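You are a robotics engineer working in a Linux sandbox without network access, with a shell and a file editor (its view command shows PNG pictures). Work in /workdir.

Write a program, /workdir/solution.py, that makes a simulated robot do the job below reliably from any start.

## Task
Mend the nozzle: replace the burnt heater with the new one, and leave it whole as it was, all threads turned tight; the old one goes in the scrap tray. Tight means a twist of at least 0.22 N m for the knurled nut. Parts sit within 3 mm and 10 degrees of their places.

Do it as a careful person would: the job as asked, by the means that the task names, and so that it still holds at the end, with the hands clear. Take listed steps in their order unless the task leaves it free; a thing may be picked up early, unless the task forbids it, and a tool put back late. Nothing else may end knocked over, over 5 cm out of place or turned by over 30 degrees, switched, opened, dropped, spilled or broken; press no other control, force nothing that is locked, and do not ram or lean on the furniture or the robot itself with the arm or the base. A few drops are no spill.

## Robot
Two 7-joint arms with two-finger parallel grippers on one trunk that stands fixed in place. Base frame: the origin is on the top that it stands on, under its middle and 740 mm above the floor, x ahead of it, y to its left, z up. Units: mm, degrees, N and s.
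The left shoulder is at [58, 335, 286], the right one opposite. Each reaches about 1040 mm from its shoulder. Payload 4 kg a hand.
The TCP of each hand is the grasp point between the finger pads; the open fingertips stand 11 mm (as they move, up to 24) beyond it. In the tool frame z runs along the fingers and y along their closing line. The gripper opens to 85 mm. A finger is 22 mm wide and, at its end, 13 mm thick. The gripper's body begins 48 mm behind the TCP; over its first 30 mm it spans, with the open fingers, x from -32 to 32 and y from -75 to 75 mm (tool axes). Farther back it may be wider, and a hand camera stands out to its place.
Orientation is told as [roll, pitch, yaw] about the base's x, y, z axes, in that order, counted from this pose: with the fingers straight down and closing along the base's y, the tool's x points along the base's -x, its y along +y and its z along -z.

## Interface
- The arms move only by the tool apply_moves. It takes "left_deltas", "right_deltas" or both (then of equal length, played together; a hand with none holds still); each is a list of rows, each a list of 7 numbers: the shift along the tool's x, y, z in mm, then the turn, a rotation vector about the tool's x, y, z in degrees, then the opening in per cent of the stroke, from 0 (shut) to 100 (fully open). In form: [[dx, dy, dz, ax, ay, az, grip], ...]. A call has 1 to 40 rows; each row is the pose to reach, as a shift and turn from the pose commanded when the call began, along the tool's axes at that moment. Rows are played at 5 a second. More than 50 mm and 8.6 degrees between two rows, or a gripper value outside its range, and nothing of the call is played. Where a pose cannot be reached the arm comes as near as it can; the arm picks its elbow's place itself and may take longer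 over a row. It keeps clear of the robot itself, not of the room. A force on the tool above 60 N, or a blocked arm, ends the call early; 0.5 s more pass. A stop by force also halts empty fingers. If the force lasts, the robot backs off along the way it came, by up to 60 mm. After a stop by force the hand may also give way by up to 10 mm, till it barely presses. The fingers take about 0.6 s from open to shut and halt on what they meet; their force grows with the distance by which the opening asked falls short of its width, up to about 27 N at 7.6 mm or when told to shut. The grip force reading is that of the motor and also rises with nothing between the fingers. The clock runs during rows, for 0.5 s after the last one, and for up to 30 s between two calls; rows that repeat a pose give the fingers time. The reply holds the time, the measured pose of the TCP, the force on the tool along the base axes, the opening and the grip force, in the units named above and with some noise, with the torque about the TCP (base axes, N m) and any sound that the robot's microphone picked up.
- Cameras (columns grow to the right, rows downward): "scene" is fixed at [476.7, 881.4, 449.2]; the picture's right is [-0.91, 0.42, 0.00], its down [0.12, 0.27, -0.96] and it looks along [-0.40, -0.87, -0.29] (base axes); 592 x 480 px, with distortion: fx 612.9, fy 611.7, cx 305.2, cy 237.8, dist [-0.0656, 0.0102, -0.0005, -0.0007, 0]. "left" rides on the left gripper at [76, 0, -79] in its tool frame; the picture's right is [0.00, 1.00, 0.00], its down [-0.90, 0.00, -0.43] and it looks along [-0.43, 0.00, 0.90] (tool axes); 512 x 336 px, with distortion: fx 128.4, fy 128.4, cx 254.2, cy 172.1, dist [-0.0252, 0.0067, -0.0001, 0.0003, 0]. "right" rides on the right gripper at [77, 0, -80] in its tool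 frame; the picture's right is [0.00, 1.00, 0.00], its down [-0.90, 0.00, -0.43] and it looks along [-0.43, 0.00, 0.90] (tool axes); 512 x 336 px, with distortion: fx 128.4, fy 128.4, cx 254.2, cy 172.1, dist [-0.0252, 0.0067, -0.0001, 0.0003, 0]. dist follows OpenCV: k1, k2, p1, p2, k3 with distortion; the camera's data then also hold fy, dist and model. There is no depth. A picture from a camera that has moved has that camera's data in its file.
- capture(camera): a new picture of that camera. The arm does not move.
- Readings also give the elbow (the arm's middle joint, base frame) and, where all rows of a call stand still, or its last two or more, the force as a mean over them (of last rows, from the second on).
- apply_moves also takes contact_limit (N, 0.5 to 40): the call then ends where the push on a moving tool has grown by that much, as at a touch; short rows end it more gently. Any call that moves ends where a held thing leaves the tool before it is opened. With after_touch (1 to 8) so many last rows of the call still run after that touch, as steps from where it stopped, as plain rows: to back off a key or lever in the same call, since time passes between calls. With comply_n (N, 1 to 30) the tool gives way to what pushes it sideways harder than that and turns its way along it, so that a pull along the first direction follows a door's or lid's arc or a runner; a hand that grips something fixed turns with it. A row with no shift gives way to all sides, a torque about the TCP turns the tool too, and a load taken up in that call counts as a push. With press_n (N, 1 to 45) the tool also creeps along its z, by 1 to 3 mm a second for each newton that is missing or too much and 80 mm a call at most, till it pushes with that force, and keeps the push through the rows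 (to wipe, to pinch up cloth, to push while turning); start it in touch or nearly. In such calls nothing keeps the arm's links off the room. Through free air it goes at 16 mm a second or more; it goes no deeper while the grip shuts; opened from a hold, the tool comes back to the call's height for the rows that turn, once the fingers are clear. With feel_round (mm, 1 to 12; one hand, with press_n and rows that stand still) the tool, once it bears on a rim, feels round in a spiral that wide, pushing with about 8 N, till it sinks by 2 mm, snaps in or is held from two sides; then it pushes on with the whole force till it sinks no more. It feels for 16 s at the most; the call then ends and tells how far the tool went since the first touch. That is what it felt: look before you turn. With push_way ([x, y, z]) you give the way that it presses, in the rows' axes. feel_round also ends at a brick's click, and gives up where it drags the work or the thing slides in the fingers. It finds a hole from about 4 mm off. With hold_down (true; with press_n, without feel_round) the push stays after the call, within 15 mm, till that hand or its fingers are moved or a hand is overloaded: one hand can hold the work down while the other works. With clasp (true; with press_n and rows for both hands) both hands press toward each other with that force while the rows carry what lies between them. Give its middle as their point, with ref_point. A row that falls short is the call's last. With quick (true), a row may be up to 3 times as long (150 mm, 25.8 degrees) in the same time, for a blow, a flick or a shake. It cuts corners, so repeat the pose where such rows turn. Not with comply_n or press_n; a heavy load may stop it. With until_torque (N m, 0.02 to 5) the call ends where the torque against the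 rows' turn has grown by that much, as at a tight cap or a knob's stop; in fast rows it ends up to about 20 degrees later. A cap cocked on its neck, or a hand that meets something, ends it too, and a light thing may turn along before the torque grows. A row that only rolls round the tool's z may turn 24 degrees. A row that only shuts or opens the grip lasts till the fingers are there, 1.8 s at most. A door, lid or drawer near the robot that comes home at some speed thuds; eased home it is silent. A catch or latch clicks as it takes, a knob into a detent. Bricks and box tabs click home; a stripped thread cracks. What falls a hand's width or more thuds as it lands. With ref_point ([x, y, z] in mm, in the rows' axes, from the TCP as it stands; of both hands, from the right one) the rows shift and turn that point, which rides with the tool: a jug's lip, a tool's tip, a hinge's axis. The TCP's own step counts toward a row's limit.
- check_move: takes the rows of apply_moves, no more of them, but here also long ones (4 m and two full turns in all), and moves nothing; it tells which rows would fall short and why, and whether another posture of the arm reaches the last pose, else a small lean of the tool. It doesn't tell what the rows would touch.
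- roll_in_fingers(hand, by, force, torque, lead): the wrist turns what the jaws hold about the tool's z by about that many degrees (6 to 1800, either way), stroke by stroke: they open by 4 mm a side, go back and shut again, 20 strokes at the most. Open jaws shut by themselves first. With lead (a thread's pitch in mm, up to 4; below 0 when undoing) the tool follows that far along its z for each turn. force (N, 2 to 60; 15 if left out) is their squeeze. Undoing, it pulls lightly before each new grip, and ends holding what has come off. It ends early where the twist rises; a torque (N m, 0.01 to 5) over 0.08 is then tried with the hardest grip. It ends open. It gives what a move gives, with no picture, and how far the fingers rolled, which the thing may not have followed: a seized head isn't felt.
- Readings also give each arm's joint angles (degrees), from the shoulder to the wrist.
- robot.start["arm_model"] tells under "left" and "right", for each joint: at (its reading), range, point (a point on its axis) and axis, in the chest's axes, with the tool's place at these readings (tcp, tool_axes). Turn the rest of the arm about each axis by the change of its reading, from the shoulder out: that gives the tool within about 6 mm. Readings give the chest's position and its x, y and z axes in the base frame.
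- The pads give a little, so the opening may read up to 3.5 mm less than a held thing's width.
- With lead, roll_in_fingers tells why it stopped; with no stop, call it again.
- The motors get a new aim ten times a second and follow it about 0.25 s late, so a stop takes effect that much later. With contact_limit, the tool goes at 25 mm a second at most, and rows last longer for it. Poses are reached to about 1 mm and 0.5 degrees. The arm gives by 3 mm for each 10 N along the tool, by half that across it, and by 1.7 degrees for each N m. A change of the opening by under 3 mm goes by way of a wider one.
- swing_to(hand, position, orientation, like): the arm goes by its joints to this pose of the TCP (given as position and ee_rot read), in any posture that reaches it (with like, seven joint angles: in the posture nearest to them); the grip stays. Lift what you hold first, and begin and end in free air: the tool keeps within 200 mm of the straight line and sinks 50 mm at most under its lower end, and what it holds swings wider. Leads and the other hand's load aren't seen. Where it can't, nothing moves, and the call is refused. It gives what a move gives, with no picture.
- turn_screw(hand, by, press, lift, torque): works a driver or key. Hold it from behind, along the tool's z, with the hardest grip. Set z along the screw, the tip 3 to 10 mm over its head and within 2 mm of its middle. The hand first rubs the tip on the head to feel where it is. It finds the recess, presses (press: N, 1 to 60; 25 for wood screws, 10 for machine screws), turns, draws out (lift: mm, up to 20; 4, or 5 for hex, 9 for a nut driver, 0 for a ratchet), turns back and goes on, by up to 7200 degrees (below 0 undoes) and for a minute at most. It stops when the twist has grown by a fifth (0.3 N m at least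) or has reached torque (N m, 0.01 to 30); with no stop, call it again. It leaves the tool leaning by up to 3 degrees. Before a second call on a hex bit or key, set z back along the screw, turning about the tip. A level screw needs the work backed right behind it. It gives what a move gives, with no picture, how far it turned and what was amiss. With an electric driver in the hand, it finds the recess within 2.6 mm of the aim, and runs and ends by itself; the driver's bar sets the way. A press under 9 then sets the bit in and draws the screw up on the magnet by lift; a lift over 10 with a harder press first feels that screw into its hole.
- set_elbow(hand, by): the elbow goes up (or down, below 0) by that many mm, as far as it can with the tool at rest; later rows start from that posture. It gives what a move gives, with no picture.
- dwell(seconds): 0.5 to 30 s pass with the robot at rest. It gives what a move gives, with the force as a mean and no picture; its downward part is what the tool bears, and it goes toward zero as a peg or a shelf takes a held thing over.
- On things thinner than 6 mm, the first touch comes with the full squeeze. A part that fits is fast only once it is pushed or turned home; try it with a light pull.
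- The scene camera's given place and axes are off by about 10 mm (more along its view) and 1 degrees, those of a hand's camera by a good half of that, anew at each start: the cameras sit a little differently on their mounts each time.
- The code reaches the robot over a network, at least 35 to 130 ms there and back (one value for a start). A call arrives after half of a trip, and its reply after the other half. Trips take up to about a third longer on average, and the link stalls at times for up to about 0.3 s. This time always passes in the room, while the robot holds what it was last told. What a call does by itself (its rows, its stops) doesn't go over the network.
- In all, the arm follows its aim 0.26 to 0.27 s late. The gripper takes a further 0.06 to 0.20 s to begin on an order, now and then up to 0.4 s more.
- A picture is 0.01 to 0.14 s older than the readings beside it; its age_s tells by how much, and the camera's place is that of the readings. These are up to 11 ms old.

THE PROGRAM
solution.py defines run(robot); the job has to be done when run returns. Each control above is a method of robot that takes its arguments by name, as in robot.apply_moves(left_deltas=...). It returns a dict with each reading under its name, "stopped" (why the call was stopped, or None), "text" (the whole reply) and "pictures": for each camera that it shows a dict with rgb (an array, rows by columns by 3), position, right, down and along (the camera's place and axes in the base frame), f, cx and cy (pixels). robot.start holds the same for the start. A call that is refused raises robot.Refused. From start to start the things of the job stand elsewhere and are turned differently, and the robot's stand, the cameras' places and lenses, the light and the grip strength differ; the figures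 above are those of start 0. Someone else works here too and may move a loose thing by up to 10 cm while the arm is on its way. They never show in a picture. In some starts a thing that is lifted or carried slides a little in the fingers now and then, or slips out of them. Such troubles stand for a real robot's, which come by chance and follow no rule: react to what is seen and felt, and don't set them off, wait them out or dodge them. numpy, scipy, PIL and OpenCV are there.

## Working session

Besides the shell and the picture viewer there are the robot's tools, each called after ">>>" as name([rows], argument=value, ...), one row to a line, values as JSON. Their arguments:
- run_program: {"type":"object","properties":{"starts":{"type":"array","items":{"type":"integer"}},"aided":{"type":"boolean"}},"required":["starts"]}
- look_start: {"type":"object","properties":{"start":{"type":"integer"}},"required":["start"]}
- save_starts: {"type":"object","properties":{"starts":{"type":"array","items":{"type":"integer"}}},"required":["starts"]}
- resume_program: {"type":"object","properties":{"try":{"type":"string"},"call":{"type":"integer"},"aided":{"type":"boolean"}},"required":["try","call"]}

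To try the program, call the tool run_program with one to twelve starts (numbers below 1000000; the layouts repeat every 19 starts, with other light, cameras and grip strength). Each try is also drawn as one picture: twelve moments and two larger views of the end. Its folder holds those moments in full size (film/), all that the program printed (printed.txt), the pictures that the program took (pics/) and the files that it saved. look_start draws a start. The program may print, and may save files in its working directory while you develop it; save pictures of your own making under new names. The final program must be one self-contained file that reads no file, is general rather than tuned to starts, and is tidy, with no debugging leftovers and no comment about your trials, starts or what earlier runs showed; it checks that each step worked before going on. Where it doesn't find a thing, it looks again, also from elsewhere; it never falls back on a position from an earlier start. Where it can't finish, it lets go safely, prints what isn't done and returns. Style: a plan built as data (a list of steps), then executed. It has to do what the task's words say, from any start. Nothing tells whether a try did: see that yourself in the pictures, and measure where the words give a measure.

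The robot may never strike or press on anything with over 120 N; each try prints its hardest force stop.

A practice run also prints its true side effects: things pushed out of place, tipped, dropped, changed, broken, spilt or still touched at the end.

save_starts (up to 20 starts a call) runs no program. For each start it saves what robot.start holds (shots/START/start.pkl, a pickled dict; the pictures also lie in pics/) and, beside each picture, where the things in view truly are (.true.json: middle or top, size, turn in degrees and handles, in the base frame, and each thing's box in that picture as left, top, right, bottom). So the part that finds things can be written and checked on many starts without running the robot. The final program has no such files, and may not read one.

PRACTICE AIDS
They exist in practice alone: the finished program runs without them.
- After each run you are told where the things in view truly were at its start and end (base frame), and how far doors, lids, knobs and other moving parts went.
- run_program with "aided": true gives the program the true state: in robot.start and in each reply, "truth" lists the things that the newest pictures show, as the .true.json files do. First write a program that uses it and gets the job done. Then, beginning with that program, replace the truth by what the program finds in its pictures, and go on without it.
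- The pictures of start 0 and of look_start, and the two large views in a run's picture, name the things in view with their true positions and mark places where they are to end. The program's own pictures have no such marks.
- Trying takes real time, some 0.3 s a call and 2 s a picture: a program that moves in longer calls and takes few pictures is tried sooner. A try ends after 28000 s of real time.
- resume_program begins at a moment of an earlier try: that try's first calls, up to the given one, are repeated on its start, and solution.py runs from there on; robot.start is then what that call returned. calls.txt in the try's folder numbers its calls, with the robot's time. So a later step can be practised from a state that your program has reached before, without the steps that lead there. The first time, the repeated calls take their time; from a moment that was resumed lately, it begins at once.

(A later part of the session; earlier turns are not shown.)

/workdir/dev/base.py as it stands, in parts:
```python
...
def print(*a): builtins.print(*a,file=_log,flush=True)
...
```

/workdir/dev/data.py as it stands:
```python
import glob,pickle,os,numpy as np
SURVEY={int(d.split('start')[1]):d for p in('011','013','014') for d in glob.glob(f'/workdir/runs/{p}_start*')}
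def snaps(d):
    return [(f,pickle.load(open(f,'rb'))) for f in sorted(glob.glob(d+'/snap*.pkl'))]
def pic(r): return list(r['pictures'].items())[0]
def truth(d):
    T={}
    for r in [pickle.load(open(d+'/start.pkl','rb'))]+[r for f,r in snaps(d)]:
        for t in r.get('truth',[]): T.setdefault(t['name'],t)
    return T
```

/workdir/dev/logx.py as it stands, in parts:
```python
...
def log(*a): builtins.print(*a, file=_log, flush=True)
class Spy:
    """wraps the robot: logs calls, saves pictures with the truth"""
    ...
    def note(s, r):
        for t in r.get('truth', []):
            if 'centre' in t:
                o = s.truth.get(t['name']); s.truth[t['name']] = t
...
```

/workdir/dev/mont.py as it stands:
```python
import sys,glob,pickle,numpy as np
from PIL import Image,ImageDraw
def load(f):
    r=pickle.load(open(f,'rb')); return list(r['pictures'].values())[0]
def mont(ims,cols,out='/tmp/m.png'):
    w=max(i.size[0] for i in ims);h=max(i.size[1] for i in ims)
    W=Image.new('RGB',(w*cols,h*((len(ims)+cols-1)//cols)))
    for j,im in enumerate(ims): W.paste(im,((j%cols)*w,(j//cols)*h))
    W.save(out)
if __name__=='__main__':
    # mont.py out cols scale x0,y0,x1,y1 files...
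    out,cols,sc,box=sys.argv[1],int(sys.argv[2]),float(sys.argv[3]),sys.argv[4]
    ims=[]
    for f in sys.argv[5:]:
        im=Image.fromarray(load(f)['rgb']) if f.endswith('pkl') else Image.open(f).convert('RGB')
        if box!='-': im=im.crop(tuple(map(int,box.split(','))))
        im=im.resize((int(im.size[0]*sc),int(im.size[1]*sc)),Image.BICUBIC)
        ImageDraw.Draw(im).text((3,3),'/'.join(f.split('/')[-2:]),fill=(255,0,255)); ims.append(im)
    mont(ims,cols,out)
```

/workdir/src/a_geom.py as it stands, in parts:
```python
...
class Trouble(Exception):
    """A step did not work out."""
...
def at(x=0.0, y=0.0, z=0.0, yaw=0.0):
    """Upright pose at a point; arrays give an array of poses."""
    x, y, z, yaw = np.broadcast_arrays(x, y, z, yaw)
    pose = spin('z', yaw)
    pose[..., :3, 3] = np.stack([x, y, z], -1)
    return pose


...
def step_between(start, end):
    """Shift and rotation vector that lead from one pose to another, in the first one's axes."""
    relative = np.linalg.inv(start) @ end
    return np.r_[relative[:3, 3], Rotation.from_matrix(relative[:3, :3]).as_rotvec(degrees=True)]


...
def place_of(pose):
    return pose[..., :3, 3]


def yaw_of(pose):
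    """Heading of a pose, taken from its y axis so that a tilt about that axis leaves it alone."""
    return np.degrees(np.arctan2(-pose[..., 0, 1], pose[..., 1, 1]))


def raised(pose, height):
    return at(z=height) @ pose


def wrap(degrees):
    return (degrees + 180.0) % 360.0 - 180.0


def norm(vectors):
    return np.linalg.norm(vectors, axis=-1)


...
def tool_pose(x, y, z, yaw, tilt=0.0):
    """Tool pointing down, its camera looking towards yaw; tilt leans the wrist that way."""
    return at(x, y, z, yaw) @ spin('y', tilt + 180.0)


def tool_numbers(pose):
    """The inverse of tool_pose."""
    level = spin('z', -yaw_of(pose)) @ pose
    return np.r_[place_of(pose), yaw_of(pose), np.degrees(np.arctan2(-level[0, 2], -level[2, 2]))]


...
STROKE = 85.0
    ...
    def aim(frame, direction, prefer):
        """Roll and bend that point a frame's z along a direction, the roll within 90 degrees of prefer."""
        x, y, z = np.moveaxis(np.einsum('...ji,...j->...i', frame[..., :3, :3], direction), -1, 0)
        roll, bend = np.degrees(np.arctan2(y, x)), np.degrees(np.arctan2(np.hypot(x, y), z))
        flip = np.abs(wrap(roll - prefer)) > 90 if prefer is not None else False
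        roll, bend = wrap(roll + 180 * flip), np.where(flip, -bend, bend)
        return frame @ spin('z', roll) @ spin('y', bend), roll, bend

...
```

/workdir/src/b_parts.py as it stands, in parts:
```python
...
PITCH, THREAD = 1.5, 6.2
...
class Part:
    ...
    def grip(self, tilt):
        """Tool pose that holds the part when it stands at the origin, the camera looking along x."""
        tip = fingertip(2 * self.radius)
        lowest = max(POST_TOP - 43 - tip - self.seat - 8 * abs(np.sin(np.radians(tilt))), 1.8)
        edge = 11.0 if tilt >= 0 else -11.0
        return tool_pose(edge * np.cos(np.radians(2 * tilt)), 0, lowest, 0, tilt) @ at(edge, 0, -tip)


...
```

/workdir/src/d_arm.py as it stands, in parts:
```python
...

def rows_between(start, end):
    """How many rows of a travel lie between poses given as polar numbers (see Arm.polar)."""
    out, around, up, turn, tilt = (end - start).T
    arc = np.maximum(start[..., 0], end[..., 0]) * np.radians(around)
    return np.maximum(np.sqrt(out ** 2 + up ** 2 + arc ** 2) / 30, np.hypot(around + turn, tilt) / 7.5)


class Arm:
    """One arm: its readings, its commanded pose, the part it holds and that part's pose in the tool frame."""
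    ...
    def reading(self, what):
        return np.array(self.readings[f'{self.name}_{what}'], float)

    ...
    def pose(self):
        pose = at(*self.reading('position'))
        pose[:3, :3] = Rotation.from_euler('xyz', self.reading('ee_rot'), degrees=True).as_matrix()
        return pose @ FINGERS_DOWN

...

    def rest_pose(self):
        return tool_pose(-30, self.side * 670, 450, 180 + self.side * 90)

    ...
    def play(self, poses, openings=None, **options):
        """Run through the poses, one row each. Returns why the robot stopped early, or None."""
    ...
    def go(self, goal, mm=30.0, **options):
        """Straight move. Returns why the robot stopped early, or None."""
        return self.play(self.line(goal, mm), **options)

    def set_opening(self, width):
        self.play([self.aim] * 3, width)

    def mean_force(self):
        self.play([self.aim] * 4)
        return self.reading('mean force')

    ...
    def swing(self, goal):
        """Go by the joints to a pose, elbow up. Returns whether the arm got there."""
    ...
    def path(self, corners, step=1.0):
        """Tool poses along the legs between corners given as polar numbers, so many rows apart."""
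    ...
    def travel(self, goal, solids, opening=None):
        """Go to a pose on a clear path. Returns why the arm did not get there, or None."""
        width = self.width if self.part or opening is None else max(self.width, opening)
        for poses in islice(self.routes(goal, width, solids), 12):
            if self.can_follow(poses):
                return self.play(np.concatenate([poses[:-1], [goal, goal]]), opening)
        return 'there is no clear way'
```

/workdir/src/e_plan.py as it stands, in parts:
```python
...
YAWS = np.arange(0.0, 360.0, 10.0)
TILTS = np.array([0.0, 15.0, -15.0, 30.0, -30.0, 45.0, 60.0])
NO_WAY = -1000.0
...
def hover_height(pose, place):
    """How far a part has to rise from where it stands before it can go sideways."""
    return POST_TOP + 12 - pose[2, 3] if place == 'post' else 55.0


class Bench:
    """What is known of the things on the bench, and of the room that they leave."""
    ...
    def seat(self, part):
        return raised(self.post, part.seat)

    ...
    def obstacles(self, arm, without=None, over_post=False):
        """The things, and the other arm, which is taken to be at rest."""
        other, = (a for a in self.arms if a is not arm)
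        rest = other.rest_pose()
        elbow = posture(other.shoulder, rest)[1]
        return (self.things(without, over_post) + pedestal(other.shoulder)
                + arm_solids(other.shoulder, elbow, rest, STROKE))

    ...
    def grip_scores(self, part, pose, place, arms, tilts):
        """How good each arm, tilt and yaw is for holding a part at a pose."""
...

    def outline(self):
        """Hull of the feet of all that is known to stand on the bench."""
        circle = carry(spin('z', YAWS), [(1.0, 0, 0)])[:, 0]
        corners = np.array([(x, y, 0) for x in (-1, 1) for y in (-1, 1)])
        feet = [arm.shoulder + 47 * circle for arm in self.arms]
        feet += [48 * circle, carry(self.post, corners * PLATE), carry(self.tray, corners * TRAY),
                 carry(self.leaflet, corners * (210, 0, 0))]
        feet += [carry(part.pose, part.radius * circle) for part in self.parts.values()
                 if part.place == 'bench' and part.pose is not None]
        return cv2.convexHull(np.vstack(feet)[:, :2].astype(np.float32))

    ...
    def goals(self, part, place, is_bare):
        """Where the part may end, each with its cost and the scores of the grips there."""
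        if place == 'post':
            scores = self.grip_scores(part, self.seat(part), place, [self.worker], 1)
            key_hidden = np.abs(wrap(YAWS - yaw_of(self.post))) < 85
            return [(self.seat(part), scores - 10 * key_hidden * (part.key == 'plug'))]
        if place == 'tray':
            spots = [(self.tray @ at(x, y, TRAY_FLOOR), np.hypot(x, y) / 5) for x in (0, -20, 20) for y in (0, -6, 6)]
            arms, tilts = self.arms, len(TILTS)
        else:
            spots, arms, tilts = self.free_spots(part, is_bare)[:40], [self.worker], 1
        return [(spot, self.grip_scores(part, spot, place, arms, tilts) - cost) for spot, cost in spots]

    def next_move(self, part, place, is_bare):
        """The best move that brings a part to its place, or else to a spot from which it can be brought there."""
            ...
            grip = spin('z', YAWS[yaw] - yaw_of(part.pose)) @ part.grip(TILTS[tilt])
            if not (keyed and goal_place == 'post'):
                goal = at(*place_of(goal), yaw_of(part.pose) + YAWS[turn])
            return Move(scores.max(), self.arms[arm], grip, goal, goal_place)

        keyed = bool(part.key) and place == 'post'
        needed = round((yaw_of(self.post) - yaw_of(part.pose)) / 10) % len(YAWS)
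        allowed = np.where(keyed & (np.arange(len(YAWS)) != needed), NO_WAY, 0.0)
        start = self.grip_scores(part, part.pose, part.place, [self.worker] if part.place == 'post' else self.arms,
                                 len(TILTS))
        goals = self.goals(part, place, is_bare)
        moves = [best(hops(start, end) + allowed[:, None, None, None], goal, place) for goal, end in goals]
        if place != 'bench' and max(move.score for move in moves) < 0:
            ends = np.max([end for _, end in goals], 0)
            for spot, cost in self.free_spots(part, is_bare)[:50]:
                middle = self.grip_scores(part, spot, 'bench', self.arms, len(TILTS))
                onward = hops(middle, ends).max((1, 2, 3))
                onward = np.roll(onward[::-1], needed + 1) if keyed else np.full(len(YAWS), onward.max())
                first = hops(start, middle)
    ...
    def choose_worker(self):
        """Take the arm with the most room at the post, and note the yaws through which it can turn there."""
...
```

```bash
cd /workdir
python - <<'EOF'
s=open('/workdir/src/e_plan.py').read()
s=s.replace('''            key_hidden = np.abs(wrap(YAWS - yaw_of(self.post))) < 85
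            return [(self.seat(part), scores - 10 * key_hidden * (part.key == 'plug'))]
''','''            plug_hidden = np.interp(np.abs(wrap(YAWS - yaw_of(self.post))), (55, 56, 110), (-NO_WAY, 10, 0))
            return [(self.seat(part), scores - plug_hidden * (part.key == 'plug'))]
''')
s=s.replace('''        start = self.grip_scores(part, part.pose, part.place, [self.worker] if part.place == 'post' else self.arms,
                                 len(TILTS))
''','''        start = self.first_grips(part)
''')
s=s.replace('''    def outline(self):''','''    def first_grips(self, part):
        """Scores of the grips on a part where it is now; in a hand, only the present grip counts."""
        arms = {'hand': [], 'post': [self.worker]}.get(part.place, self.arms)
        scores = self.grip_scores(part, part.pose, part.place, arms, len(TILTS))
        for index, arm in enumerate(self.arms):
            if arm.part is part:
                yaw, tilt = tool_numbers(at(yaw=yaw_of(part.pose)) @ np.linalg.inv(arm.hold))[3:]
                scores[index, np.argmin(np.abs(TILTS - tilt)), round(yaw / 10) % len(YAWS)] = 26
        return scores

    def outline(self):''')
open('/workdir/src/e_plan.py','w').write(s)
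EOF
cat > src/f_job.py <<'EOF'


# ---------------------------------------------------------------- the steps of the job

SHIFTS = [at(yaw=a) @ at(r, yaw=-a) for r, step in ((1.2, 90), (2.2, 60), (3.4, 45)) for a in range(0, 360, step)]
TURNS = [at(yaw=sign * angle) for angle in np.arange(3.5, 30, 3.5) for sign in (1, -1)]


class Job:
    """The steps that the plan names. Each one checks its result and raises Trouble if it cannot get it."""

    def __init__(self, robot):
        readings = dict(robot.start)
        self.arms = [Arm(robot, name, readings) for name in ('left', 'right')]
        self.bench = Bench(self.arms)
        self.eyes = Eyes(robot, self.bench)
        self.undone = None

    # ---- getting about

    def travel(self, arm, goal, opening=None):
        """Move one arm on a clear path, after sending the other one to its rest."""
        for other in self.arms:
            if other is not arm and norm(place_of(other.aim - other.rest_pose())) > 10:
                self.drive(other, other.rest_pose(), STROKE)
        self.drive(arm, goal, opening)

    def drive(self, arm, goal, opening):
        why = arm.travel(goal, self.bench.obstacles(arm), opening)
        if why == NO_ROUTE:
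            self.bench.barred.append((arm, goal))
        if why:
            raise Trouble(f'the {arm.name} arm did not get there: {why}')

    def look_round(self):
        """Raise both hands and swing them to their rests, taking pictures of the bench on the way."""
        for rank, arm in enumerate(sorted(self.arms, key=lambda arm: -arm.side * arm.pose[1, 3])):
            arm.go(raised(arm.aim, max(0, 400 - arm.aim[2, 3])))
            lookouts = [tool_pose(330, arm.side * 100, 400, 180 - arm.side * 10),
                        tool_pose(330, arm.side * 450, 400, 180 + arm.side * 10), arm.rest_pose()]
            for lookout in lookouts[1 - rank:]:
                arrived = arm.swing(lookout)
                self.eyes.look(arm.name)
            if not arrived:
                raise Trouble(f'the {arm.name} arm cannot get out of the way')
        self.eyes.look('scene')

    # ---- finding things

    def find_fixtures(self):
        self.eyes.find_fixtures()
        self.bench.choose_worker()

    def measure_nozzle(self):
        """Look at the nozzle from several sides, which also tells how the hand's camera is mounted."""
        bench, arm = self.bench, self.bench.worker
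        x, y, _ = place_of(bench.post)
        yaws = np.linspace(bench.work_yaws[1], bench.work_yaws[-2], 4)
        views = []
        for yaw, height in zip(yaws, (215, 185, 215, 185)):
            self.travel(arm, tool_pose(x, y, height, yaw))
            views.append(self.eyes.look(arm.name))
        self.eyes.measure_nozzle(views)
        for part in bench.parts.values():
            if part.place == 'post':
                part.pose = bench.seat(part)

    # ---- moving parts

    def bring(self, name, place):
        """Bring a part to the post, the bench or the tray."""
        part = self.bench.parts[name]
        for _ in range(10):
            try:
                if part.pose is None:
                    self.search(part)
                if part.place != 'hand':
                    self.pick(part, self.bench.next_move(part, place, self.eyes.is_bare))
                self.put(part, self.bench.next_move(part, place, self.eyes.is_bare))
                if part.place == place:
                    return
            except Trouble as trouble:
                last = trouble
                log('TROUBLE', trouble)
                self.recover(part)
        raise last

    def search(self, part):
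        self.eyes.search(part)

    def recover(self, part):
        for arm in self.arms:
            if arm.part is part and not arm.grips(part):
                arm.part, part.pose, part.place = None, None, 'bench'
                arm.set_opening(STROKE)
            elif arm.part is part:
                part.pose = at(*place_of(arm.aim @ arm.hold), yaw_of(arm.aim @ arm.hold))

    def pick(self, part, move):
        arm, up = move.arm, hover_height(part.pose, part.place)
        tool = part.pose @ move.grip
        self.travel(arm, raised(tool, up), part.clear_opening)
        if part.place != 'post':
            before = part.pose
            self.eyes.confirm(arm, part)
            shift = place_of(part.pose - before)
            if norm(shift) > 6 or (part.key and abs(wrap(yaw_of(part.pose) - yaw_of(before))) > 15):
                raise Trouble(f'the {part.name} is not where it was')
            tool = at(*shift) @ tool
            arm.go(raised(tool, up))
        blocked = arm.go(tool, 5, contact_limit=8)
        if not blocked:
            arm.set_opening(0)
        if blocked or not arm.grips(part):
            arm.set_opening(part.clear_opening)
            arm.go(raised(tool, up))
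            raise Trouble(f'the fingers missed the {part.name}')
        self.lift(arm, part)

    def lift(self, arm, part):
        """Raise a part that the fingers have shut on."""
        tool = at(*place_of(arm.pose - arm.aim)) @ arm.aim
        arm.part, arm.hold = part, np.linalg.inv(tool) @ part.pose
        arm.hold[1, 3] = 0
        up, part.place = hover_height(part.pose, part.place), 'hand'
        why = arm.go(raised(arm.aim, up), 5, contact_limit=20)
        part.pose = at(*place_of(arm.aim @ arm.hold), yaw_of(part.pose))
        if why or not arm.grips(part):
            raise Trouble(f'the {part.name} did not come up: {why}')

    def put(self, part, move):
        arm, goal = move.arm, move.goal
        up = hover_height(goal, move.place)
        self.travel(arm, raised(goal, up) @ np.linalg.inv(arm.hold))
        self.eyes.check_hold(arm)
        arm.go(raised(goal, up) @ np.linalg.inv(arm.hold))
        if move.place == 'post':
            goal = self.thread_on(arm, part, raised(goal, THREAD * (part.name == 'nut')))
        elif abs(self.lower(arm, goal)) > 4:
            arm.go(raised(goal, up) @ np.linalg.inv(arm.hold))
            raise Trouble(f'the {part.name} did not come to rest at the height of the {move.place}')
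        arm.set_opening(part.clear_opening)
        arm.part, part.pose, part.place = None, goal, move.place
        arm.go(raised(arm.aim, up), 15)
        self.eyes.check_placed(arm, part)

    def lower(self, arm, goal):
        """Lower the held part till it touches. Returns how far above the goal its foot then is."""
        tool = goal @ np.linalg.inv(arm.hold)
        start = arm.aim[2, 3] - tool[2, 3]
        heights = np.r_[np.arange(start - 2, 9, -3.0), np.arange(min(start - 1, 9), -6, -1.5)]
        arm.play(at(z=heights) @ tool, contact_limit=5)
        if not arm.grips(arm.part):
            raise Trouble(f'the {arm.part.name} slipped out of the fingers')
        return arm.pose[2, 3] - tool[2, 3]

    def thread_on(self, arm, part, seat):
        """Lower the held part over the post, feeling for the way where it catches. Returns its pose."""
        shifts, turns, goal = list(SHIFTS), list(TURNS), seat
        while (above := self.lower(arm, goal)) > 3.5:
            log('caught', part.name, round(above, 1))
            nudges = turns if part.key and above < 24 else shifts
            arm.go(raised(arm.aim, 2.5 if nudges else hover_height(seat, 'post') - above))
            if not nudges:
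                raise Trouble(f'the {part.name} does not go down the post')
            goal = seat @ nudges.pop(0)
            arm.go(at(z=arm.aim[2, 3] - (goal @ np.linalg.inv(arm.hold))[2, 3]) @ goal @ np.linalg.inv(arm.hold))
        log('seated', part.name, round(above, 1))
        return seat

    # ---- the nut

    def stroke_yaws(self):
        """The tool's yaws at the two ends of a stroke on the nut; undoing goes from the first to the second."""
        yaws = self.bench.work_yaws
        half = min(60, (yaws[-1] - yaws[0]) / 2 - 5)
        return np.mean(yaws) - half, np.mean(yaws) + half

    def on_nut(self, yaws, undone):
        """Tool poses that hold the nut when it is so many degrees undone."""
        nut = self.bench.parts['nut']
        return at(*place_of(self.bench.post)[:2], nut.seat + PITCH * np.array(undone) / 360, yaws) @ nut.grip(0)

    def take_nut(self, yaw, undone):
        """Open the fingers, turn the wrist to a yaw and shut them on the nut."""
        arm, nut = self.bench.worker, self.bench.parts['nut']
        now = yaw + wrap(yaw_of(arm.aim) - yaw)
        way = self.on_nut(np.linspace(now, yaw, int(abs(now - yaw) / 15) + 2), undone)
        poses = np.concatenate([way[:1], way[:1], way, way[-1:].repeat(4, 0)])
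        why = arm.play(poses, [2 * nut.radius + 13] * (len(poses) - 3) + [0] * 3)
        if why or not arm.grips(nut):
            raise Trouble(f'the fingers missed the nut: {why}')

    def reach_nut(self, yaw, undone):
        arm, tool = self.bench.worker, self.on_nut(yaw, undone)
        self.travel(arm, raised(tool, 45), self.bench.parts['nut'].clear_opening)
        if arm.go(tool, 5, contact_limit=8):
            arm.go(raised(tool, 45))
            raise Trouble('the fingers do not get down to the nut')

    def unscrew(self):
        """Undo the nut stroke by stroke till it yields to a light pull, and lift it off."""
        arm, nut = self.bench.worker, self.bench.parts['nut']
        first, last = self.stroke_yaws()
        sweep = np.linspace(0, last - first, int((last - first) / 12) + 2)[1:]
        self.reach_nut(first, 0)
        unloaded = arm.mean_force()[2]
        for turned in np.arange(0, 8 * 360, last - first):
            undone = min(turned, 360 * THREAD / PITCH)
            self.take_nut(first, undone)
            way = self.on_nut(first + sweep, undone + sweep)
            why = arm.play(np.concatenate([way, [way[-1]] + [raised(way[-1], 3)] * 4]))
            if why:
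                raise Trouble(f'the nut does not turn: {why}')
            if arm.reading('mean force')[2] - unloaded > -3.5:
                self.undone = turned + sweep[-1]
                log('undone', self.undone)
                nut.pose = raised(self.bench.seat(nut), arm.pose[2, 3] - self.on_nut(0, 0)[2, 3])
                return self.lift(arm, nut)
        raise Trouble('the nut does not come off')

    def screw_on(self):
        """Run the nut down stroke by stroke and tighten it."""
        arm, nut = self.bench.worker, self.bench.parts['nut']
        first, last = self.stroke_yaws()
        sweep = np.linspace(0, last - first, int((last - first) / 10) + 2)[1:]
        left = 360 * THREAD / PITCH
        self.reach_nut(last, left)
        while left > -720:
            self.take_nut(last, max(left, 0))
            stopped = arm.play(self.on_nut(last - sweep, max(left, 0) - sweep), until_torque=0.15)
            left -= (last - yaw_of(arm.pose) + 20) % 360 - 20
            if stopped:
                break
        log('left', left)
        for _ in range(3):
            self.take_nut(last, 0)
            t0 = arm.reading('wrist_torque')
            why = arm.play(self.on_nut(last - np.arange(1, 31), 0), until_torque=0.4)
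            log('tight', why, wrap(last - yaw_of(arm.pose)), t0, arm.reading('wrist_torque'))
        arm.set_opening(nut.clear_opening)
        arm.go(raised(arm.aim, 45), 15)
        nut.pose = self.bench.seat(nut)

    def withdraw(self):
        arm = self.bench.worker
        self.travel(arm, arm.rest_pose(), STROKE)


PLAN = [
    ('look round the bench', Job.look_round),
    ('find the nozzle, the tray and the leaflet', Job.find_fixtures),
    ('measure the nozzle', Job.measure_nozzle),
    ('unscrew the nut', Job.unscrew),
    ('set the nut aside', Job.bring, 'nut', 'bench'),
    ('set the clamp ring aside', Job.bring, 'ring', 'bench'),
    ('set the heat guard aside', Job.bring, 'guard', 'bench'),
    ('put the burnt heater in the scrap tray', Job.bring, 'burnt heater', 'tray'),
    ('fit the new heater', Job.bring, 'new heater', 'post'),
    ('refit the heat guard', Job.bring, 'guard', 'post'),
    ('refit the clamp ring', Job.bring, 'ring', 'post'),
    ('set the nut on its thread', Job.bring, 'nut', 'post'),
    ('screw the nut tight', Job.screw_on),
    ('take the hands away', Job.withdraw),
]


def run(robot):
    job = Job(robot)
    for index, (title, step, *arguments) in enumerate(PLAN):
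        try:
            log('==', title)
            step(job, *arguments)
        except (Trouble, robot.Refused) as trouble:
            print(f'Stopped: {trouble}. Not done: ' + '; '.join(title for title, *_ in PLAN[index:]) + '.')
            return
    print('The nozzle is mended.')
EOF
python - <<'EOF'
s=open('/workdir/src/d_arm.py').read()
s=s.replace("        return 'there is no clear way'","        return NO_ROUTE")
s=s.replace("def rows_between","NO_ROUTE = 'there is no clear way'\n\n\ndef rows_between",1)
s=s.replace('''    def rest_pose(self):''','''    def grips(self, part):
        return -5 < self.width - 2 * part.radius < 2.5

    def rest_pose(self):''')
open('/workdir/src/d_arm.py','w').write(s)
EOF
cat > dev/trutheyes.py <<'EOF'


TN={'nut':'knurled nut','ring':'clamp ring','guard':'heat guard','burnt heater':'burnt heater','new heater':'heater'}
def true_pose(t,part):
    P=at(*t['centre'],t['yaw']-90)@at(-11.5*(part.key=='plug'),0,-part.height/2)
    return P
class Eyes:
    def __init__(s,robot,bench): s.robot,s.bench=robot,bench
    def look(s,cam,**tag):
        s.robot.tag=dict(tag,post=s.bench.post,tray=s.bench.tray,parts={n:(p.place,p.pose) for n,p in s.bench.parts.items()})
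        r=s.robot.capture(camera=cam); s.now={t['name']:t for t in r.get('truth',[])}; return r
    def find_fixtures(s):
        B,T=s.bench,s.robot.truth
        n=T['knurled nut']; B.post=at(*n['centre'][:2],0,n['yaw']-90)
        t=T['scrap tray']; B.tray=at(*t['top'][:2],0,t['yaw'])
        t=T['leaflet']; B.leaflet=at(*t['centre'][:2],0,t['yaw'])@at(0,-96.5,0)
        for p in B.parts.values(): p.pose=B.seat(p)
        s.search(B.parts['new heater'],False)
    def measure_nozzle(s,views): pass
    def is_bare(s,spot,r): return True
    def search(s,part,look=True):
        if look:
            for c in('left','right','scene'): s.look(c,why='search',part=part.name)
        t=s.robot.truth[TN[part.name]]; P=true_pose(t,part); log('search',t)
        if t['tilt']>20: raise s.robot.Refused('lying '+part.name)
        part.place='post' if norm(place_of(P-s.bench.post)[:2])<6 else 'bench'
        if part.place=='bench' and P[2,3]<2: P[2,3]=0
        part.pose=P
    def confirm(s,arm,part):
        s.look(arm.name,why='confirm',part=part.name); t=s.robot.truth[TN[part.name]]; P=true_pose(t,part); P[2,3]=part.pose[2,3]
        log('confirm',part.name,(place_of(P-part.pose)).round(1),round(wrap(yaw_of(P)-yaw_of(part.pose)),1),t['tilt'],TN[part.name] in s.now)
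        part.pose=P
    def check_hold(s,arm):
        part=arm.part; s.look(arm.name,why='hold',part=part.name,hold=arm.hold); t=s.robot.truth[TN[part.name]]; P=true_pose(t,part)
        d=step_between(arm.pose@arm.hold,P); log('hold',part.name,d[:3].round(1),round(d[5],1),'tilt',t['tilt'],TN[part.name] in s.now)
        if TN[part.name] in s.now and norm(d[:3])>1.8:
            H=np.linalg.inv(arm.pose)@P; arm.hold[[0,2],3]=H[[0,2],3]; log('SLID')
    def check_placed(s,arm,part):
        s.look(arm.name,why='placed',part=part.name); t=s.robot.truth[TN[part.name]]; P=true_pose(t,part)
        log('placed',part.name,(place_of(P-part.pose)).round(1),round(wrap(yaw_of(P)-yaw_of(part.pose)),1),t['tilt'],TN[part.name] in s.now)
_run=run
def run(robot):
    _run(Spy(robot))
EOF
cat > dev/build.sh <<'EOF'
#!/bin/bash
# build.sh aided|dev
cd /workdir
case $1 in
aided) cat src/a_geom.py src/b_parts.py src/d_arm.py src/e_plan.py src/f_job.py dev/logx.py dev/trutheyes.py > solution.py;;
esac
python -c "import ast;ast.parse(open('solution.py').read())"
EOF
chmod +x dev/build.sh; dev/build.sh aided
```

```text
(no output)
```

>>> run_program(starts=[1], aided=true)

```text
start 1: the program crashed; ended at 33 s after 13 calls; force stops 0; side effects: none; picture: runs/015_start1/film.png
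truly, at the start (base frame, mm): heater middle [197.0, -363.0, 25.0], turned -19.0 degrees; heat guard middle [170.0, -150.0, 80.0], turned -90.0 degrees; clamp ring middle [170.0, -150.0, 115.0], turned -90.0 degrees; knurled nut middle [170.0, -150.0, 126.0], turned -90.0 degrees; burnt heater middle [158.0, -150.0, 75.0], turned -90.0 degrees; scrap tray top [150.0, 130.0, 4.0], turned -93.0 degrees; leaflet middle [411.0, -65.0, 133.0], turned -91.0 degrees
truly, at the end (base frame, mm): heater middle [197.0, -363.0, 25.0], turned -19.0 degrees; heat guard middle [170.0, -150.0, 80.0], turned -90.0 degrees; clamp ring middle [170.0, -150.0, 115.0], turned -90.0 degrees; knurled nut middle [170.0, -150.0, 126.0], turned -90.0 degrees; scrap tray top [150.0, 130.0, 4.0], turned -93.0 degrees
Traceback (most recent call last):
  File "solution.py", line 979, in run
    _run(Spy(robot))
    ~~~~^^^^^^^^^^^^
  File "solution.py", line 896, in run
    step(job, *arguments)
    ~~~~^^^^^^^^^^^^^^^^^
  File "solution.py", line 674, in find_fixtures
    self.eyes.find_fixtures()
    ~~~~~~~~~~~~~~~~~~~~~~~^^
  File "solution.py", line 951, in find_fixtures
    t=T['scrap tray']; B.tray=at(*t['top'][:2],0,t['yaw'])
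                                  ~^^^^^^^
KeyError: 'top'
```

```bash
cd /workdir && python - <<'EOF'
import sys; sys.path.insert(0,'dev')
from data import *
seen=set()
for f,r in snaps('runs/015_start1'):
    for t in r['truth']:
        k=(t['name'],tuple(t.keys()))
        if k not in seen: seen.add(k); print(t)
EOF
wc -l solution.py
```

```text
{'name': 'heater', 'centre': [197.0, -363.0, 25.0], 'size': [41.0, 64.0, 50.0], 'yaw': -19.0, 'tilt': 0, 'foot_top_z': [0.0, 50.0]}
{'name': 'heat guard', 'centre': [170.0, -150.0, 80.0], 'size': [52.0, 52.0, 60.0], 'yaw': -90.0, 'tilt': 0, 'foot_top_z': [50.0, 110.0]}
{'name': 'clamp ring', 'centre': [170.0, -150.0, 115.0], 'size': [52.0, 52.0, 9.0], 'yaw': -90.0, 'tilt': 0, 'foot_top_z': [110.0, 119.0]}
{'name': 'knurled nut', 'centre': [170.0, -150.0, 126.0], 'size': [37.0, 37.0, 15.0], 'yaw': -90.0, 'tilt': 0, 'foot_top_z': [119.0, 134.0]}
{'name': 'scrap tray', 'top': [150.0, 130.0, 4.0], 'size': [142.0, 112.0], 'yaw': -93.0}
{'name': 'leaflet', 'centre': [411.0, -65.0, 133.0], 'size': [420.0, 193.0, 265.0], 'yaw': -91.0, 'tilt': 0, 'foot_top_z': [0.0, 265.0]}
{'name': 'resin remover can', 'centre': [595.0, 230.0, 91.0], 'size': [52.0, 52.0, 182.0], 'yaw': -78.0, 'tilt': 0, 'foot_top_z': [0.0, 182.0]}
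{'name': 'scrap tray', 'centre': [150.0, 130.0, 15.0], 'size': [150.0, 120.0, 30.0], 'yaw': -93.0, 'tilt': 0, 'foot_top_z': [0.0, 30.0]}
979 solution.py
```

```bash
cd /workdir && sed -i "s/if 'centre' in t:/if 'centre' in t or t['name']=='scrap tray':/" dev/logx.py && sed -i "s/t\['top'\]\[:2\]/t.get('top',t.get('centre'))[:2]/" dev/trutheyes.py dev/offplan.py && dev/build.sh aided
```

```text
(no output)
```

>>> run_program(starts=[1], aided=true)

```text
start 1: the program ran to its end; ended at 350 s after 149 calls; force stops 0; side effects: none; picture: runs/016_start1/film.png
truly, at the start (base frame, mm): heater middle [197.0, -363.0, 25.0], turned -19.0 degrees; heat guard middle [170.0, -150.0, 80.0], turned -90.0 degrees; clamp ring middle [170.0, -150.0, 115.0], turned -90.0 degrees; knurled nut middle [170.0, -150.0, 126.0], turned -90.0 degrees; burnt heater middle [158.0, -150.0, 75.0], turned -90.0 degrees; scrap tray top [150.0, 130.0, 4.0], turned -93.0 degrees; leaflet middle [411.0, -65.0, 133.0], turned -91.0 degrees
truly, at the end (base frame, mm): heater middle [159.0, -150.0, 75.0], turned -90.0 degrees; heat guard middle [170.0, -150.0, 80.0], turned -91.0 degrees; clamp ring middle [126.0, -295.0, 5.0], turned -66.0 degrees; knurled nut middle [206.0, -42.0, 8.0], turned -15.0 degrees; burnt heater middle [138.0, 130.0, 29.0], turned -90.0 degrees; scrap tray top [150.0, 130.0, 4.0], turned -93.0 degrees; leaflet middle [411.0, -65.0, 133.0], turned -91.0 degrees; scrap tray middle [150.0, 130.0, 15.0], turned -93.0 degrees
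Stopped: lying ring. Not done: refit the clamp ring; set the nut on its thread; screw the nut tight; take the hands away.
```

```bash
cd /workdir; cut -c1-230 runs/016_start1/log.txt | sed -n '24,38p;52,200p'
```

```text
   #23 snap008_left
   #25 apply l t56 p[169.5 -149.6 185.2] r[-0.1 -0.1 -139.8] F[0.5 0.2 0.5] T0.00 w85.0 q[73 31 -6 88 4 61 -120]  
   #26 snap009_left
== unscrew the nut
   #28 apply l t62 p[170.8 -150.1 189.3] r[-0.1 0.1 39.9] F[0.2 0.5 -0.1] T0.00 w59.4 q[47 41 -52 86 34 69 35]  
   #29 apply l t64 p[169.9 -150.0 143.9] r[-0.1 0.0 40.0] F[0.0 -0.3 0.1] T0.00 w59.4 q[48 44 -51 90 37 64 32]  
   #30 apply l t66 p[170.6 -150.3 143.6] r[-0.1 0.1 40.0] F[-0.2 0.11 0.05] T-0.03 w59.4 q[48 44 -51 90 37 64 32]  
   #31 apply l t69 p[170.2 -150.0 143.7] r[-0.1 0.0 40.0] F[-0.39 0.86 0.18] T0.04 w36.6 q[48 44 -51 90 37 64 32]  
   #32 apply l t73 p[169.4 -149.8 144.3] r[0.1 -0.2 160.0] F[-0.37 -1.65 -7.4] T0.04 w35.9 q[64 36 -20 91 14 56 -68]  
   #33 apply l t77 p[169.8 -150.0 144.6] r[-0.1 -0.1 39.9] F[-0.2 0.43 0.45] T-0.06 w35.9 q[48 44 -50 90 37 64 32]  
   #34 apply l t81 p[170.0 -149.9 145.1] r[0.1 -0.1 160.0] F[0.25 -1.61 -4.88] T0.06 w35.4 q[65 36 -20 91 14 56 -68]  
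   #35 apply l t86 p[169.9 -149.9 144.6] r[0.0 0.0 40.1] F[0.01 0.01 0.37] T0.03 w35.4 q[48 44 -50 90 37 64 33]  
   #36 apply l t90 p[169.9 -149.8 145.1] r[0.2 -0.1 159.8] F[0.41 -1.66 -5.89] T0.02 w35.4 q[65 36 -19 91 13 56 -68]  
   #37 apply l t94 p[170.5 -149.4 145.5] r[-0.1 -0.1 40.0] F[0.08 0.0 0.04] T0.02 w35.4 q[48 44 -51 90 37 64 32]  
   #38 apply l t98 p[169.3 -149.8 145.8] r[0.0 0.0 160.2] F[0.36 -0.89 -8.07] T0.06 w35.4 q[65 36 -20 91 14 56 -69]  
   #52 apply l t156 p[170.3 -150.0 149.2] r[0.0 0.0 160.2] F[-0.1 -1.73 -7.36] T0.05 w35.9 q[64 36 -20 90 14 57 -69]  
   #53 apply l t160 p[170.7 -149.5 148.9] r[-0.1 0.0 39.9] F[0.25 0.06 0.05] T-0.05 w35.9 q[48 44 -50 90 37 64 33]  
   #54 apply l t164 p[169.4 -149.7 149.3] r[-0.2 -0.2 160.0] F[-1.57 1.63 -7.38] T0.03 w35.9 q[65 36 -20 90 13 57 -68]  
   #55 apply l t169 p[169.8 -150.0 149.8] r[-0.1 0.0 40.0] F[-0.13 0.24 0.2] T-0.03 w35.9 q[48 44 -51 90 37 64 32]  
   #56 apply l t173 p[170.8 -149.9 152.9] r[0.1 -0.1 160.0] F[0.3 0.15 -0.9] T0.00 w35.9 q[64 35 -20 90 14 57 -68]  
undone 1560.0
   #57 apply l t175 p[169.2 -150.8 190.3] r[0.1 -0.1 160.0] F[-0.2 -0.5 -0.4] T-0.01 w35.4 q[64 33 -21 87 12 63 -67]  
== set the nut aside
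   #59 apply l t179 p[206.2 -43.2 80.3] r[0.0 0.0 120.1] F[0.1 0.1 -0.9] T0.01 w35.4 q[50 34 -27 112 24 38 -32]  
   #60 snap010_left
hold nut [-1.   1.  -4.1] 114.9 tilt 2 True
SLID
   #61 apply l t180 p[206.2 -41.9 84.5] r[0.0 0.0 120.1] F[0.0 0.1 -0.5] T0.04 w35.4 q[49 34 -27 113 24 39 -31]  
   #62 apply l t185 p[205.8 -42.1 29.3] r[0.0 0.0 120.1] F[0.8 -0.1 0.1] T-0.03 w35.4 q[53 40 -22 115 28 30 -35] STOP 25 (left hand): touch {'stopped in row 25 (left hand)': "the force on the tool changed by as much as was asked; 
   #63 apply l t187 p[205.8 -42.0 29.3] r[0.0 0.0 120.1] F[0.01 -0.18 0.25] T0.04 w59.3 q[53 40 -22 115 28 30 -35]  
   #64 apply l t188 p[205.6 -42.5 84.3] r[0.0 0.1 120.1] F[0.3 -0.1 -0.3] T-0.03 w59.3 q[50 34 -26 112 23 39 -31]  
   #65 snap011_left
placed nut [0.  0.  0.5] 115.0 0 True
== set the clamp ring aside
   #67 apply l t192 p[169.8 -149.6 185.7] r[0.1 -0.1 70.1] F[-0.6 0.2 0.4] T0.00 w74.0 q[52 38 -43 87 27 66 10]  
   #68 apply l t194 p[169.4 -149.8 132.1] r[0.1 -0.1 70.1] F[-1.2 0.3 0.3] T-0.01 w74.0 q[53 42 -40 91 30 59 8]  
   #69 apply l t196 p[169.5 -149.8 132.3] r[0.1 -0.1 70.1] F[0.05 -0.2 0.12] T-0.02 w51.1 q[53 42 -40 91 30 59 8]  
   #70 apply l t199 p[169.5 -150.4 186.8] r[0.0 -0.1 70.1] F[-0.1 -0.2 -0.8] T-0.02 w51.1 q[51 38 -44 86 28 67 10]  
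   #72 apply l t202 p[205.2 -257.6 77.2] r[0.1 -0.1 70.1] F[0.2 0.3 -0.4] T0.00 w51.1 q[60 58 -37 66 34 66 13]  
   #73 snap012_left
hold ring [0.2 0.4 0.6] -0.1 tilt 0 True
   #74 apply l t204 p[205.2 -257.7 77.5] r[0.0 -0.1 70.1] F[-0.18 -0.08 -0.43] T-0.01 w51.1 q[60 58 -37 66 34 66 13]  
   #75 apply l t209 p[205.6 -258.1 22.3] r[0.0 -0.1 70.1] F[2.0 0.1 0.0] T0.01 w51.1 q[60 62 -35 68 36 60 12] STOP 25 (left hand): touch {'stopped in row 25 (left hand)': "the force on the tool changed by as much as was asked; the
   #76 apply l t211 p[205.5 -258.1 22.2] r[0.0 -0.1 70.1] F[0.01 0.24 -0.1] T0.00 w73.7 q[60 62 -35 68 36 60 12]  
   #77 apply l t212 p[205.8 -258.1 77.0] r[0.0 0.0 70.1] F[-0.1 -0.4 0.4] T0.04 w73.7 q[60 58 -37 66 34 66 13]  
   #78 snap013_left
placed ring [-1.   0.   0.5] -1.0 0 True
== set the heat guard aside
   #80 apply l t216 p[170.3 -149.5 224.1] r[0.0 -0.1 39.9] F[-0.6 -0.4 -0.4] T-0.01 w73.7 q[48 38 -52 83 30 74 38]  
   #81 apply l t221 p[169.5 -149.7 108.5] r[0.1 -0.2 39.9] F[0.0 -0.4 0.3] T-0.01 w73.7 q[51 46 -45 92 37 58 32]  
   #82 apply l t222 p[169.5 -149.7 108.6] r[0.1 -0.2 39.9] F[-0.15 0.1 0.07] T0.01 w51.4 q[51 46 -45 92 37 58 32]  
   #83 apply l t228 p[170.0 -150.3 223.2] r[0.1 -0.2 39.9] F[-0.8 -0.3 -1.6] T0.00 w51.4 q[48 38 -51 82 30 74 38]  
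   #85 apply l t231 p[61.8 -151.7 113.1] r[0.0 0.1 40.0] F[-0.6 0.0 -0.9] T0.01 w51.4 q[62 44 -46 94 37 57 20]  
   #86 snap014_left
hold guard [-0.1  0.4  0.5] 0.0 tilt 0 True
   #87 apply l t232 p[61.8 -151.8 113.3] r[0.0 0.1 40.0] F[0.22 -0.23 -0.89] T0.00 w51.4 q[62 44 -46 94 37 57 20]  
   #88 apply l t238 p[61.9 -150.7 58.6] r[0.1 0.1 40.0] F[0.3 -0.6 0.5] T0.01 w51.4 q[64 49 -42 97 41 50 16] STOP 25 (left hand): touch {'stopped in row 25 (left hand)': "the force on the tool changed by as much as was asked; the 
   #89 apply l t239 p[61.9 -150.7 58.6] r[0.1 0.1 40.0] F[0.31 -0.07 -0.15] T0.01 w74.5 q[64 49 -42 97 41 50 16]  
   #90 apply l t241 p[61.8 -150.8 113.4] r[0.0 0.1 40.0] F[0.4 -0.1 -0.2] T-0.02 w74.5 q[62 44 -45 95 36 57 20]  
   #91 snap015_left
placed guard [ 0. -1.  0.] 0.0 0 True
== put the burnt heater in the scrap tray
   #93 apply l t246 p[172.3 -154.9 222.2] r[0.1 -15.2 119.9] F[-0.5 -0.4 -0.2] T0.02 w63.5 q[61 44 -30 64 14 90 -27]  
   #94 apply l t252 p[172.1 -154.4 108.9] r[0.1 -15.2 119.9] F[0.0 -0.4 -0.9] T-0.03 w63.2 q[61 50 -27 74 16 74 -28]  
   #95 apply l t253 p[172.2 -154.6 110.2] r[-0.1 -15.2 119.9] F[0.11 0.41 1.55] T-0.01 w40.8 q[61 50 -27 74 16 75 -28]  
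   #96 apply l t258 p[172.0 -153.7 223.7] r[0.0 -15.1 119.9] F[-0.1 -0.2 -0.8] T0.00 w40.8 q[60 44 -30 65 14 90 -27]  
   #98 apply l t263 p[153.1 126.5 118.5] r[0.0 -15.1 119.9] F[-0.2 -0.2 -2.2] T0.00 w40.8 q[40 22 -30 128 11 48 -18]  
   #99 snap016_left
hold burnt heater [ 0.  -0.  -0.3] 0.1 tilt 0 True
   #100 apply l t264 p[153.2 126.4 118.6] r[0.0 -15.2 119.9] F[0.12 0.08 -1.24] T-0.01 w40.8 q[40 22 -30 128 11 48 -18]  
   #101 apply l t270 p[152.2 125.8 64.3] r[-0.1 -15.2 119.9] F[-0.7 0.3 0.5] T0.03 w40.8 q[44 31 -26 131 18 37 -25] STOP 25 (left hand): touch {'stopped in row 25 (left hand)': "the force on the tool changed by as much as was aske
   #102 apply l t271 p[152.2 125.8 64.2] r[-0.1 -15.2 119.9] F[-0.04 -0.03 0.03] T0.03 w63.2 q[44 31 -26 131 18 37 -25]  
   #103 apply l t273 p[152.3 125.1 119.2] r[-0.1 -15.0 119.9] F[-0.2 0.4 0.4] T0.02 w63.2 q[39 22 -31 128 12 48 -19]  
   #104 snap017_left
placed burnt heater [-0.5  0.   0. ] 0.0 0 True
== fit the new heater
   #106 apply l t279 p[199.3 -350.9 112.4] r[-0.1 -0.3 140.3] F[-0.2 -0.3 -0.6] T0.03 w63.2 q[75 67 -16 30 15 84 -43]  
   #107 snap018_left
confirm new heater [0. 0. 0.] 0.0 0 True
   #108 apply l t280 p[199.5 -350.8 112.8] r[0.0 -0.2 140.2] F[-0.07 -0.07 0.19] T0.00 w63.2 q[75 67 -17 30 15 84 -43]  
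   #109 apply l t283 p[201.0 -352.8 58.4] r[0.0 -0.2 140.3] F[-0.2 0.0 0.1] T-0.03 w63.2 q[74 70 -16 34 15 78 -44]  
   #110 apply l t284 p[201.1 -352.8 58.8] r[0.0 -0.2 139.9] F[0.08 0.08 0.2] T-0.03 w40.4 q[74 70 -16 34 15 78 -43]  
   #111 apply l t287 p[200.4 -352.5 113.6] r[0.1 -0.2 139.9] F[-0.1 0.4 -1.3] T0.00 w40.4 q[75 67 -16 29 15 85 -42]  
   #113 apply l t291 p[169.5 -151.3 222.3] r[0.0 0.0 69.1] F[0.7 0.5 -1.3] T-0.02 w40.4 q[54 34 -38 83 22 70 16]  
   #114 snap019_left
hold new heater [ 0.3 -0.6  0.5] -0.1 tilt 0 True
   #115 apply l t292 p[169.5 -151.4 222.1] r[0.0 0.0 69.1] F[0.2 0.12 -1.52] T-0.01 w40.4 q[54 34 -38 83 22 70 16]  
   #116 apply l t301 p[170.0 -151.1 111.0] r[0.0 0.0 69.1] F[-1.0 -0.1 -1.0] T-0.01 w40.4 q[56 42 -35 92 28 55 11]  
   #117 apply l t302 p[169.8 -151.4 108.6] r[0.0 -0.1 69.1] F[-0.3 0.2 0.5] T-0.01 w40.4 q[56 42 -35 92 28 54 10] STOP 5 (left hand): touch {'stopped in row 5 (left hand)': "the force on the tool changed by as much as was asked; t
seated new heater -0.2
   #118 apply l t304 p[169.8 -151.4 108.6] r[0.0 -0.1 69.1] F[-0.04 -0.06 -0.15] T-0.02 w62.8 q[56 42 -35 92 28 54 10]  
   #119 apply l t306 p[169.2 -151.5 222.2] r[0.0 0.0 69.1] F[-0.8 -0.1 -0.1] T0.01 w62.8 q[54 34 -39 83 22 70 16]  
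   #120 snap020_left
placed new heater [0.5 0.  0. ] 0.0 0 True
== refit the heat guard
   #122 apply l t309 p[62.1 -150.5 114.0] r[0.2 -0.1 40.3] F[-0.1 0.9 -0.4] T0.02 w74.8 q[65 43 -41 94 32 56 23]  
   #123 snap021_left
confirm guard [ 0. -1.  0.] 0.0 0 True
   #124 apply l t310 p[62.3 -151.4 113.8] r[0.2 -0.1 40.3] F[-0.2 -0.9 0.1] T0.00 w74.8 q[65 43 -41 94 32 56 23]  
   #125 apply l t313 p[61.2 -152.0 58.6] r[0.2 -0.1 40.3] F[0.8 -0.4 -0.6] T-0.01 w74.8 q[67 47 -37 97 36 49 20]  
   #126 apply l t314 p[61.4 -152.3 58.8] r[0.2 -0.1 40.0] F[-0.26 0.17 -0.01] T0.03 w51.0 q[67 47 -37 97 36 49 20]  
   #127 apply l t317 p[61.8 -151.6 113.9] r[0.1 0.0 40.0] F[0.0 -0.1 -1.7] T0.01 w51.0 q[65 43 -41 94 32 56 23]  
   #129 apply l t320 p[168.3 -151.7 221.1] r[0.2 -0.1 40.0] F[-0.1 0.7 -0.7] T-0.03 w51.0 q[51 37 -46 83 27 72 41]  
   #130 snap022_left
hold guard [ 0.2  0.4 -0.3] -1.0 tilt 0 True
   #131 apply l t321 p[168.3 -151.8 221.3] r[0.2 -0.1 40.0] F[0.01 0.23 -0.7] T0.01 w51.0 q[51 37 -46 83 27 72 41]  
   #132 apply l t330 p[169.1 -150.9 111.4] r[0.2 -0.1 40.0] F[-0.4 0.7 0.1] T0.01 w51.0 q[53 44 -41 92 33 57 36]  
   #133 apply l t331 p[169.2 -151.2 108.8] r[0.2 -0.1 40.0] F[0.4 0.8 0.1] T-0.01 w51.0 q[53 44 -40 92 33 56 36] STOP 5 (left hand): touch {'stopped in row 5 (left hand)': "the force on the tool changed by as much as was asked; th
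seated guard 0.0
   #134 apply l t333 p[169.2 -151.2 108.8] r[0.2 -0.1 40.0] F[-0.01 -0.08 0.02] T0.02 w74.3 q[53 44 -40 92 33 56 36]  
   #135 apply l t335 p[169.0 -150.7 222.6] r[0.1 0.0 40.0] F[0.3 0.5 -0.8] T0.00 w74.3 q[51 36 -45 83 26 72 41]  
   #136 snap023_left
placed guard [0. 0. 0.] -1.0 0 True
== refit the clamp ring
   #138 apply l t338 p[206.7 -257.9 75.3] r[-0.2 -0.1 69.7] F[0.4 0.3 1.4] T0.04 w74.3 q[62 56 -30 67 28 64 17]  
   #139 snap024_left
confirm ring [-1.  0.  0.] -1.0 0 True
   #140 apply l t339 p[204.8 -258.0 75.5] r[-0.2 -0.1 69.7] F[-0.2 0.0 0.6] T0.01 w74.3 q[62 56 -30 67 28 64 17]  
   #141 apply l t342 p[205.9 -258.3 21.6] r[-0.2 -0.1 69.7] F[0.6 -0.5 0.2] T0.01 w74.3 q[63 60 -29 68 30 58 16]  
   #142 apply l t343 p[205.9 -257.9 21.4] r[-0.2 -0.1 70.1] F[-0.15 -0.1 -0.14] T0.02 w50.2 q[63 60 -29 69 30 58 15]  
   #143 apply l t346 p[205.6 -258.2 76.6] r[-0.1 -0.1 70.1] F[-0.5 0.5 -0.6] T0.00 w50.2 q[62 57 -32 67 29 64 16]  
   #145 apply l t348 p[202.8 -249.9 188.7] r[0.0 0.1 74.0] F[-0.1 0.0 -1.2] T0.00 w0.0 q[62 49 -33 61 25 77 15] STOP 6 (left hand): the held thing left the tool; the commanded pose is now the measured one {'heard': 'thud' 'stopped
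TROUBLE the left arm did not get there: stopped in row 6 (left hand): the held thing left the tool; the commanded pose is now the measured one
   #146 apply l t350 p[202.5 -250.1 188.6] r[0.0 0.1 73.5] F[0.0 0.23 0.08] T-0.01 w85.1 q[62 49 -33 61 25 77 16]  
   #147 snap025_left
   #148 snap026_right
   #149 snap027_scene
search {'name': 'clamp ring', 'centre': [126.0, -295.0, 5.0], 'size': [52.0, 52.0, 9.0], 'yaw': -66.0, 'tilt': 180, 'foot_top_z': [0.0, 9.0]}
```

```bash
cd /workdir
ls -l --time-style=full-iso runs/016_start1 | awk '{print $7,$9}' | sed -n '2,12p'; head -5 runs/016_start1/calls.txt; python dev/mont.py /tmp/m.png 3 3 166,60,366,230 runs/016_start1/snap0{10,24,25}*.pkl
```

```text
00:00:00.000000000 calls.txt
10:23:44.248615085 film
00:00:00.000000000 film.png
10:23:23.161002982 log.txt
10:23:23.139489011 pics
10:23:23.161002982 printed.txt
10:15:41.915762406 snap000_right.pkl
10:15:46.107073550 snap001_right.pkl
10:15:55.764050174 snap002_left.pkl
10:15:59.068991223 snap003_left.pkl
10:16:04.169961397 snap004_left.pkl
1 0.8 s apply_moves
2 9.7 s swing_to
3 9.8 s capture
4 14.1 s swing_to
5 14.2 s capture
```

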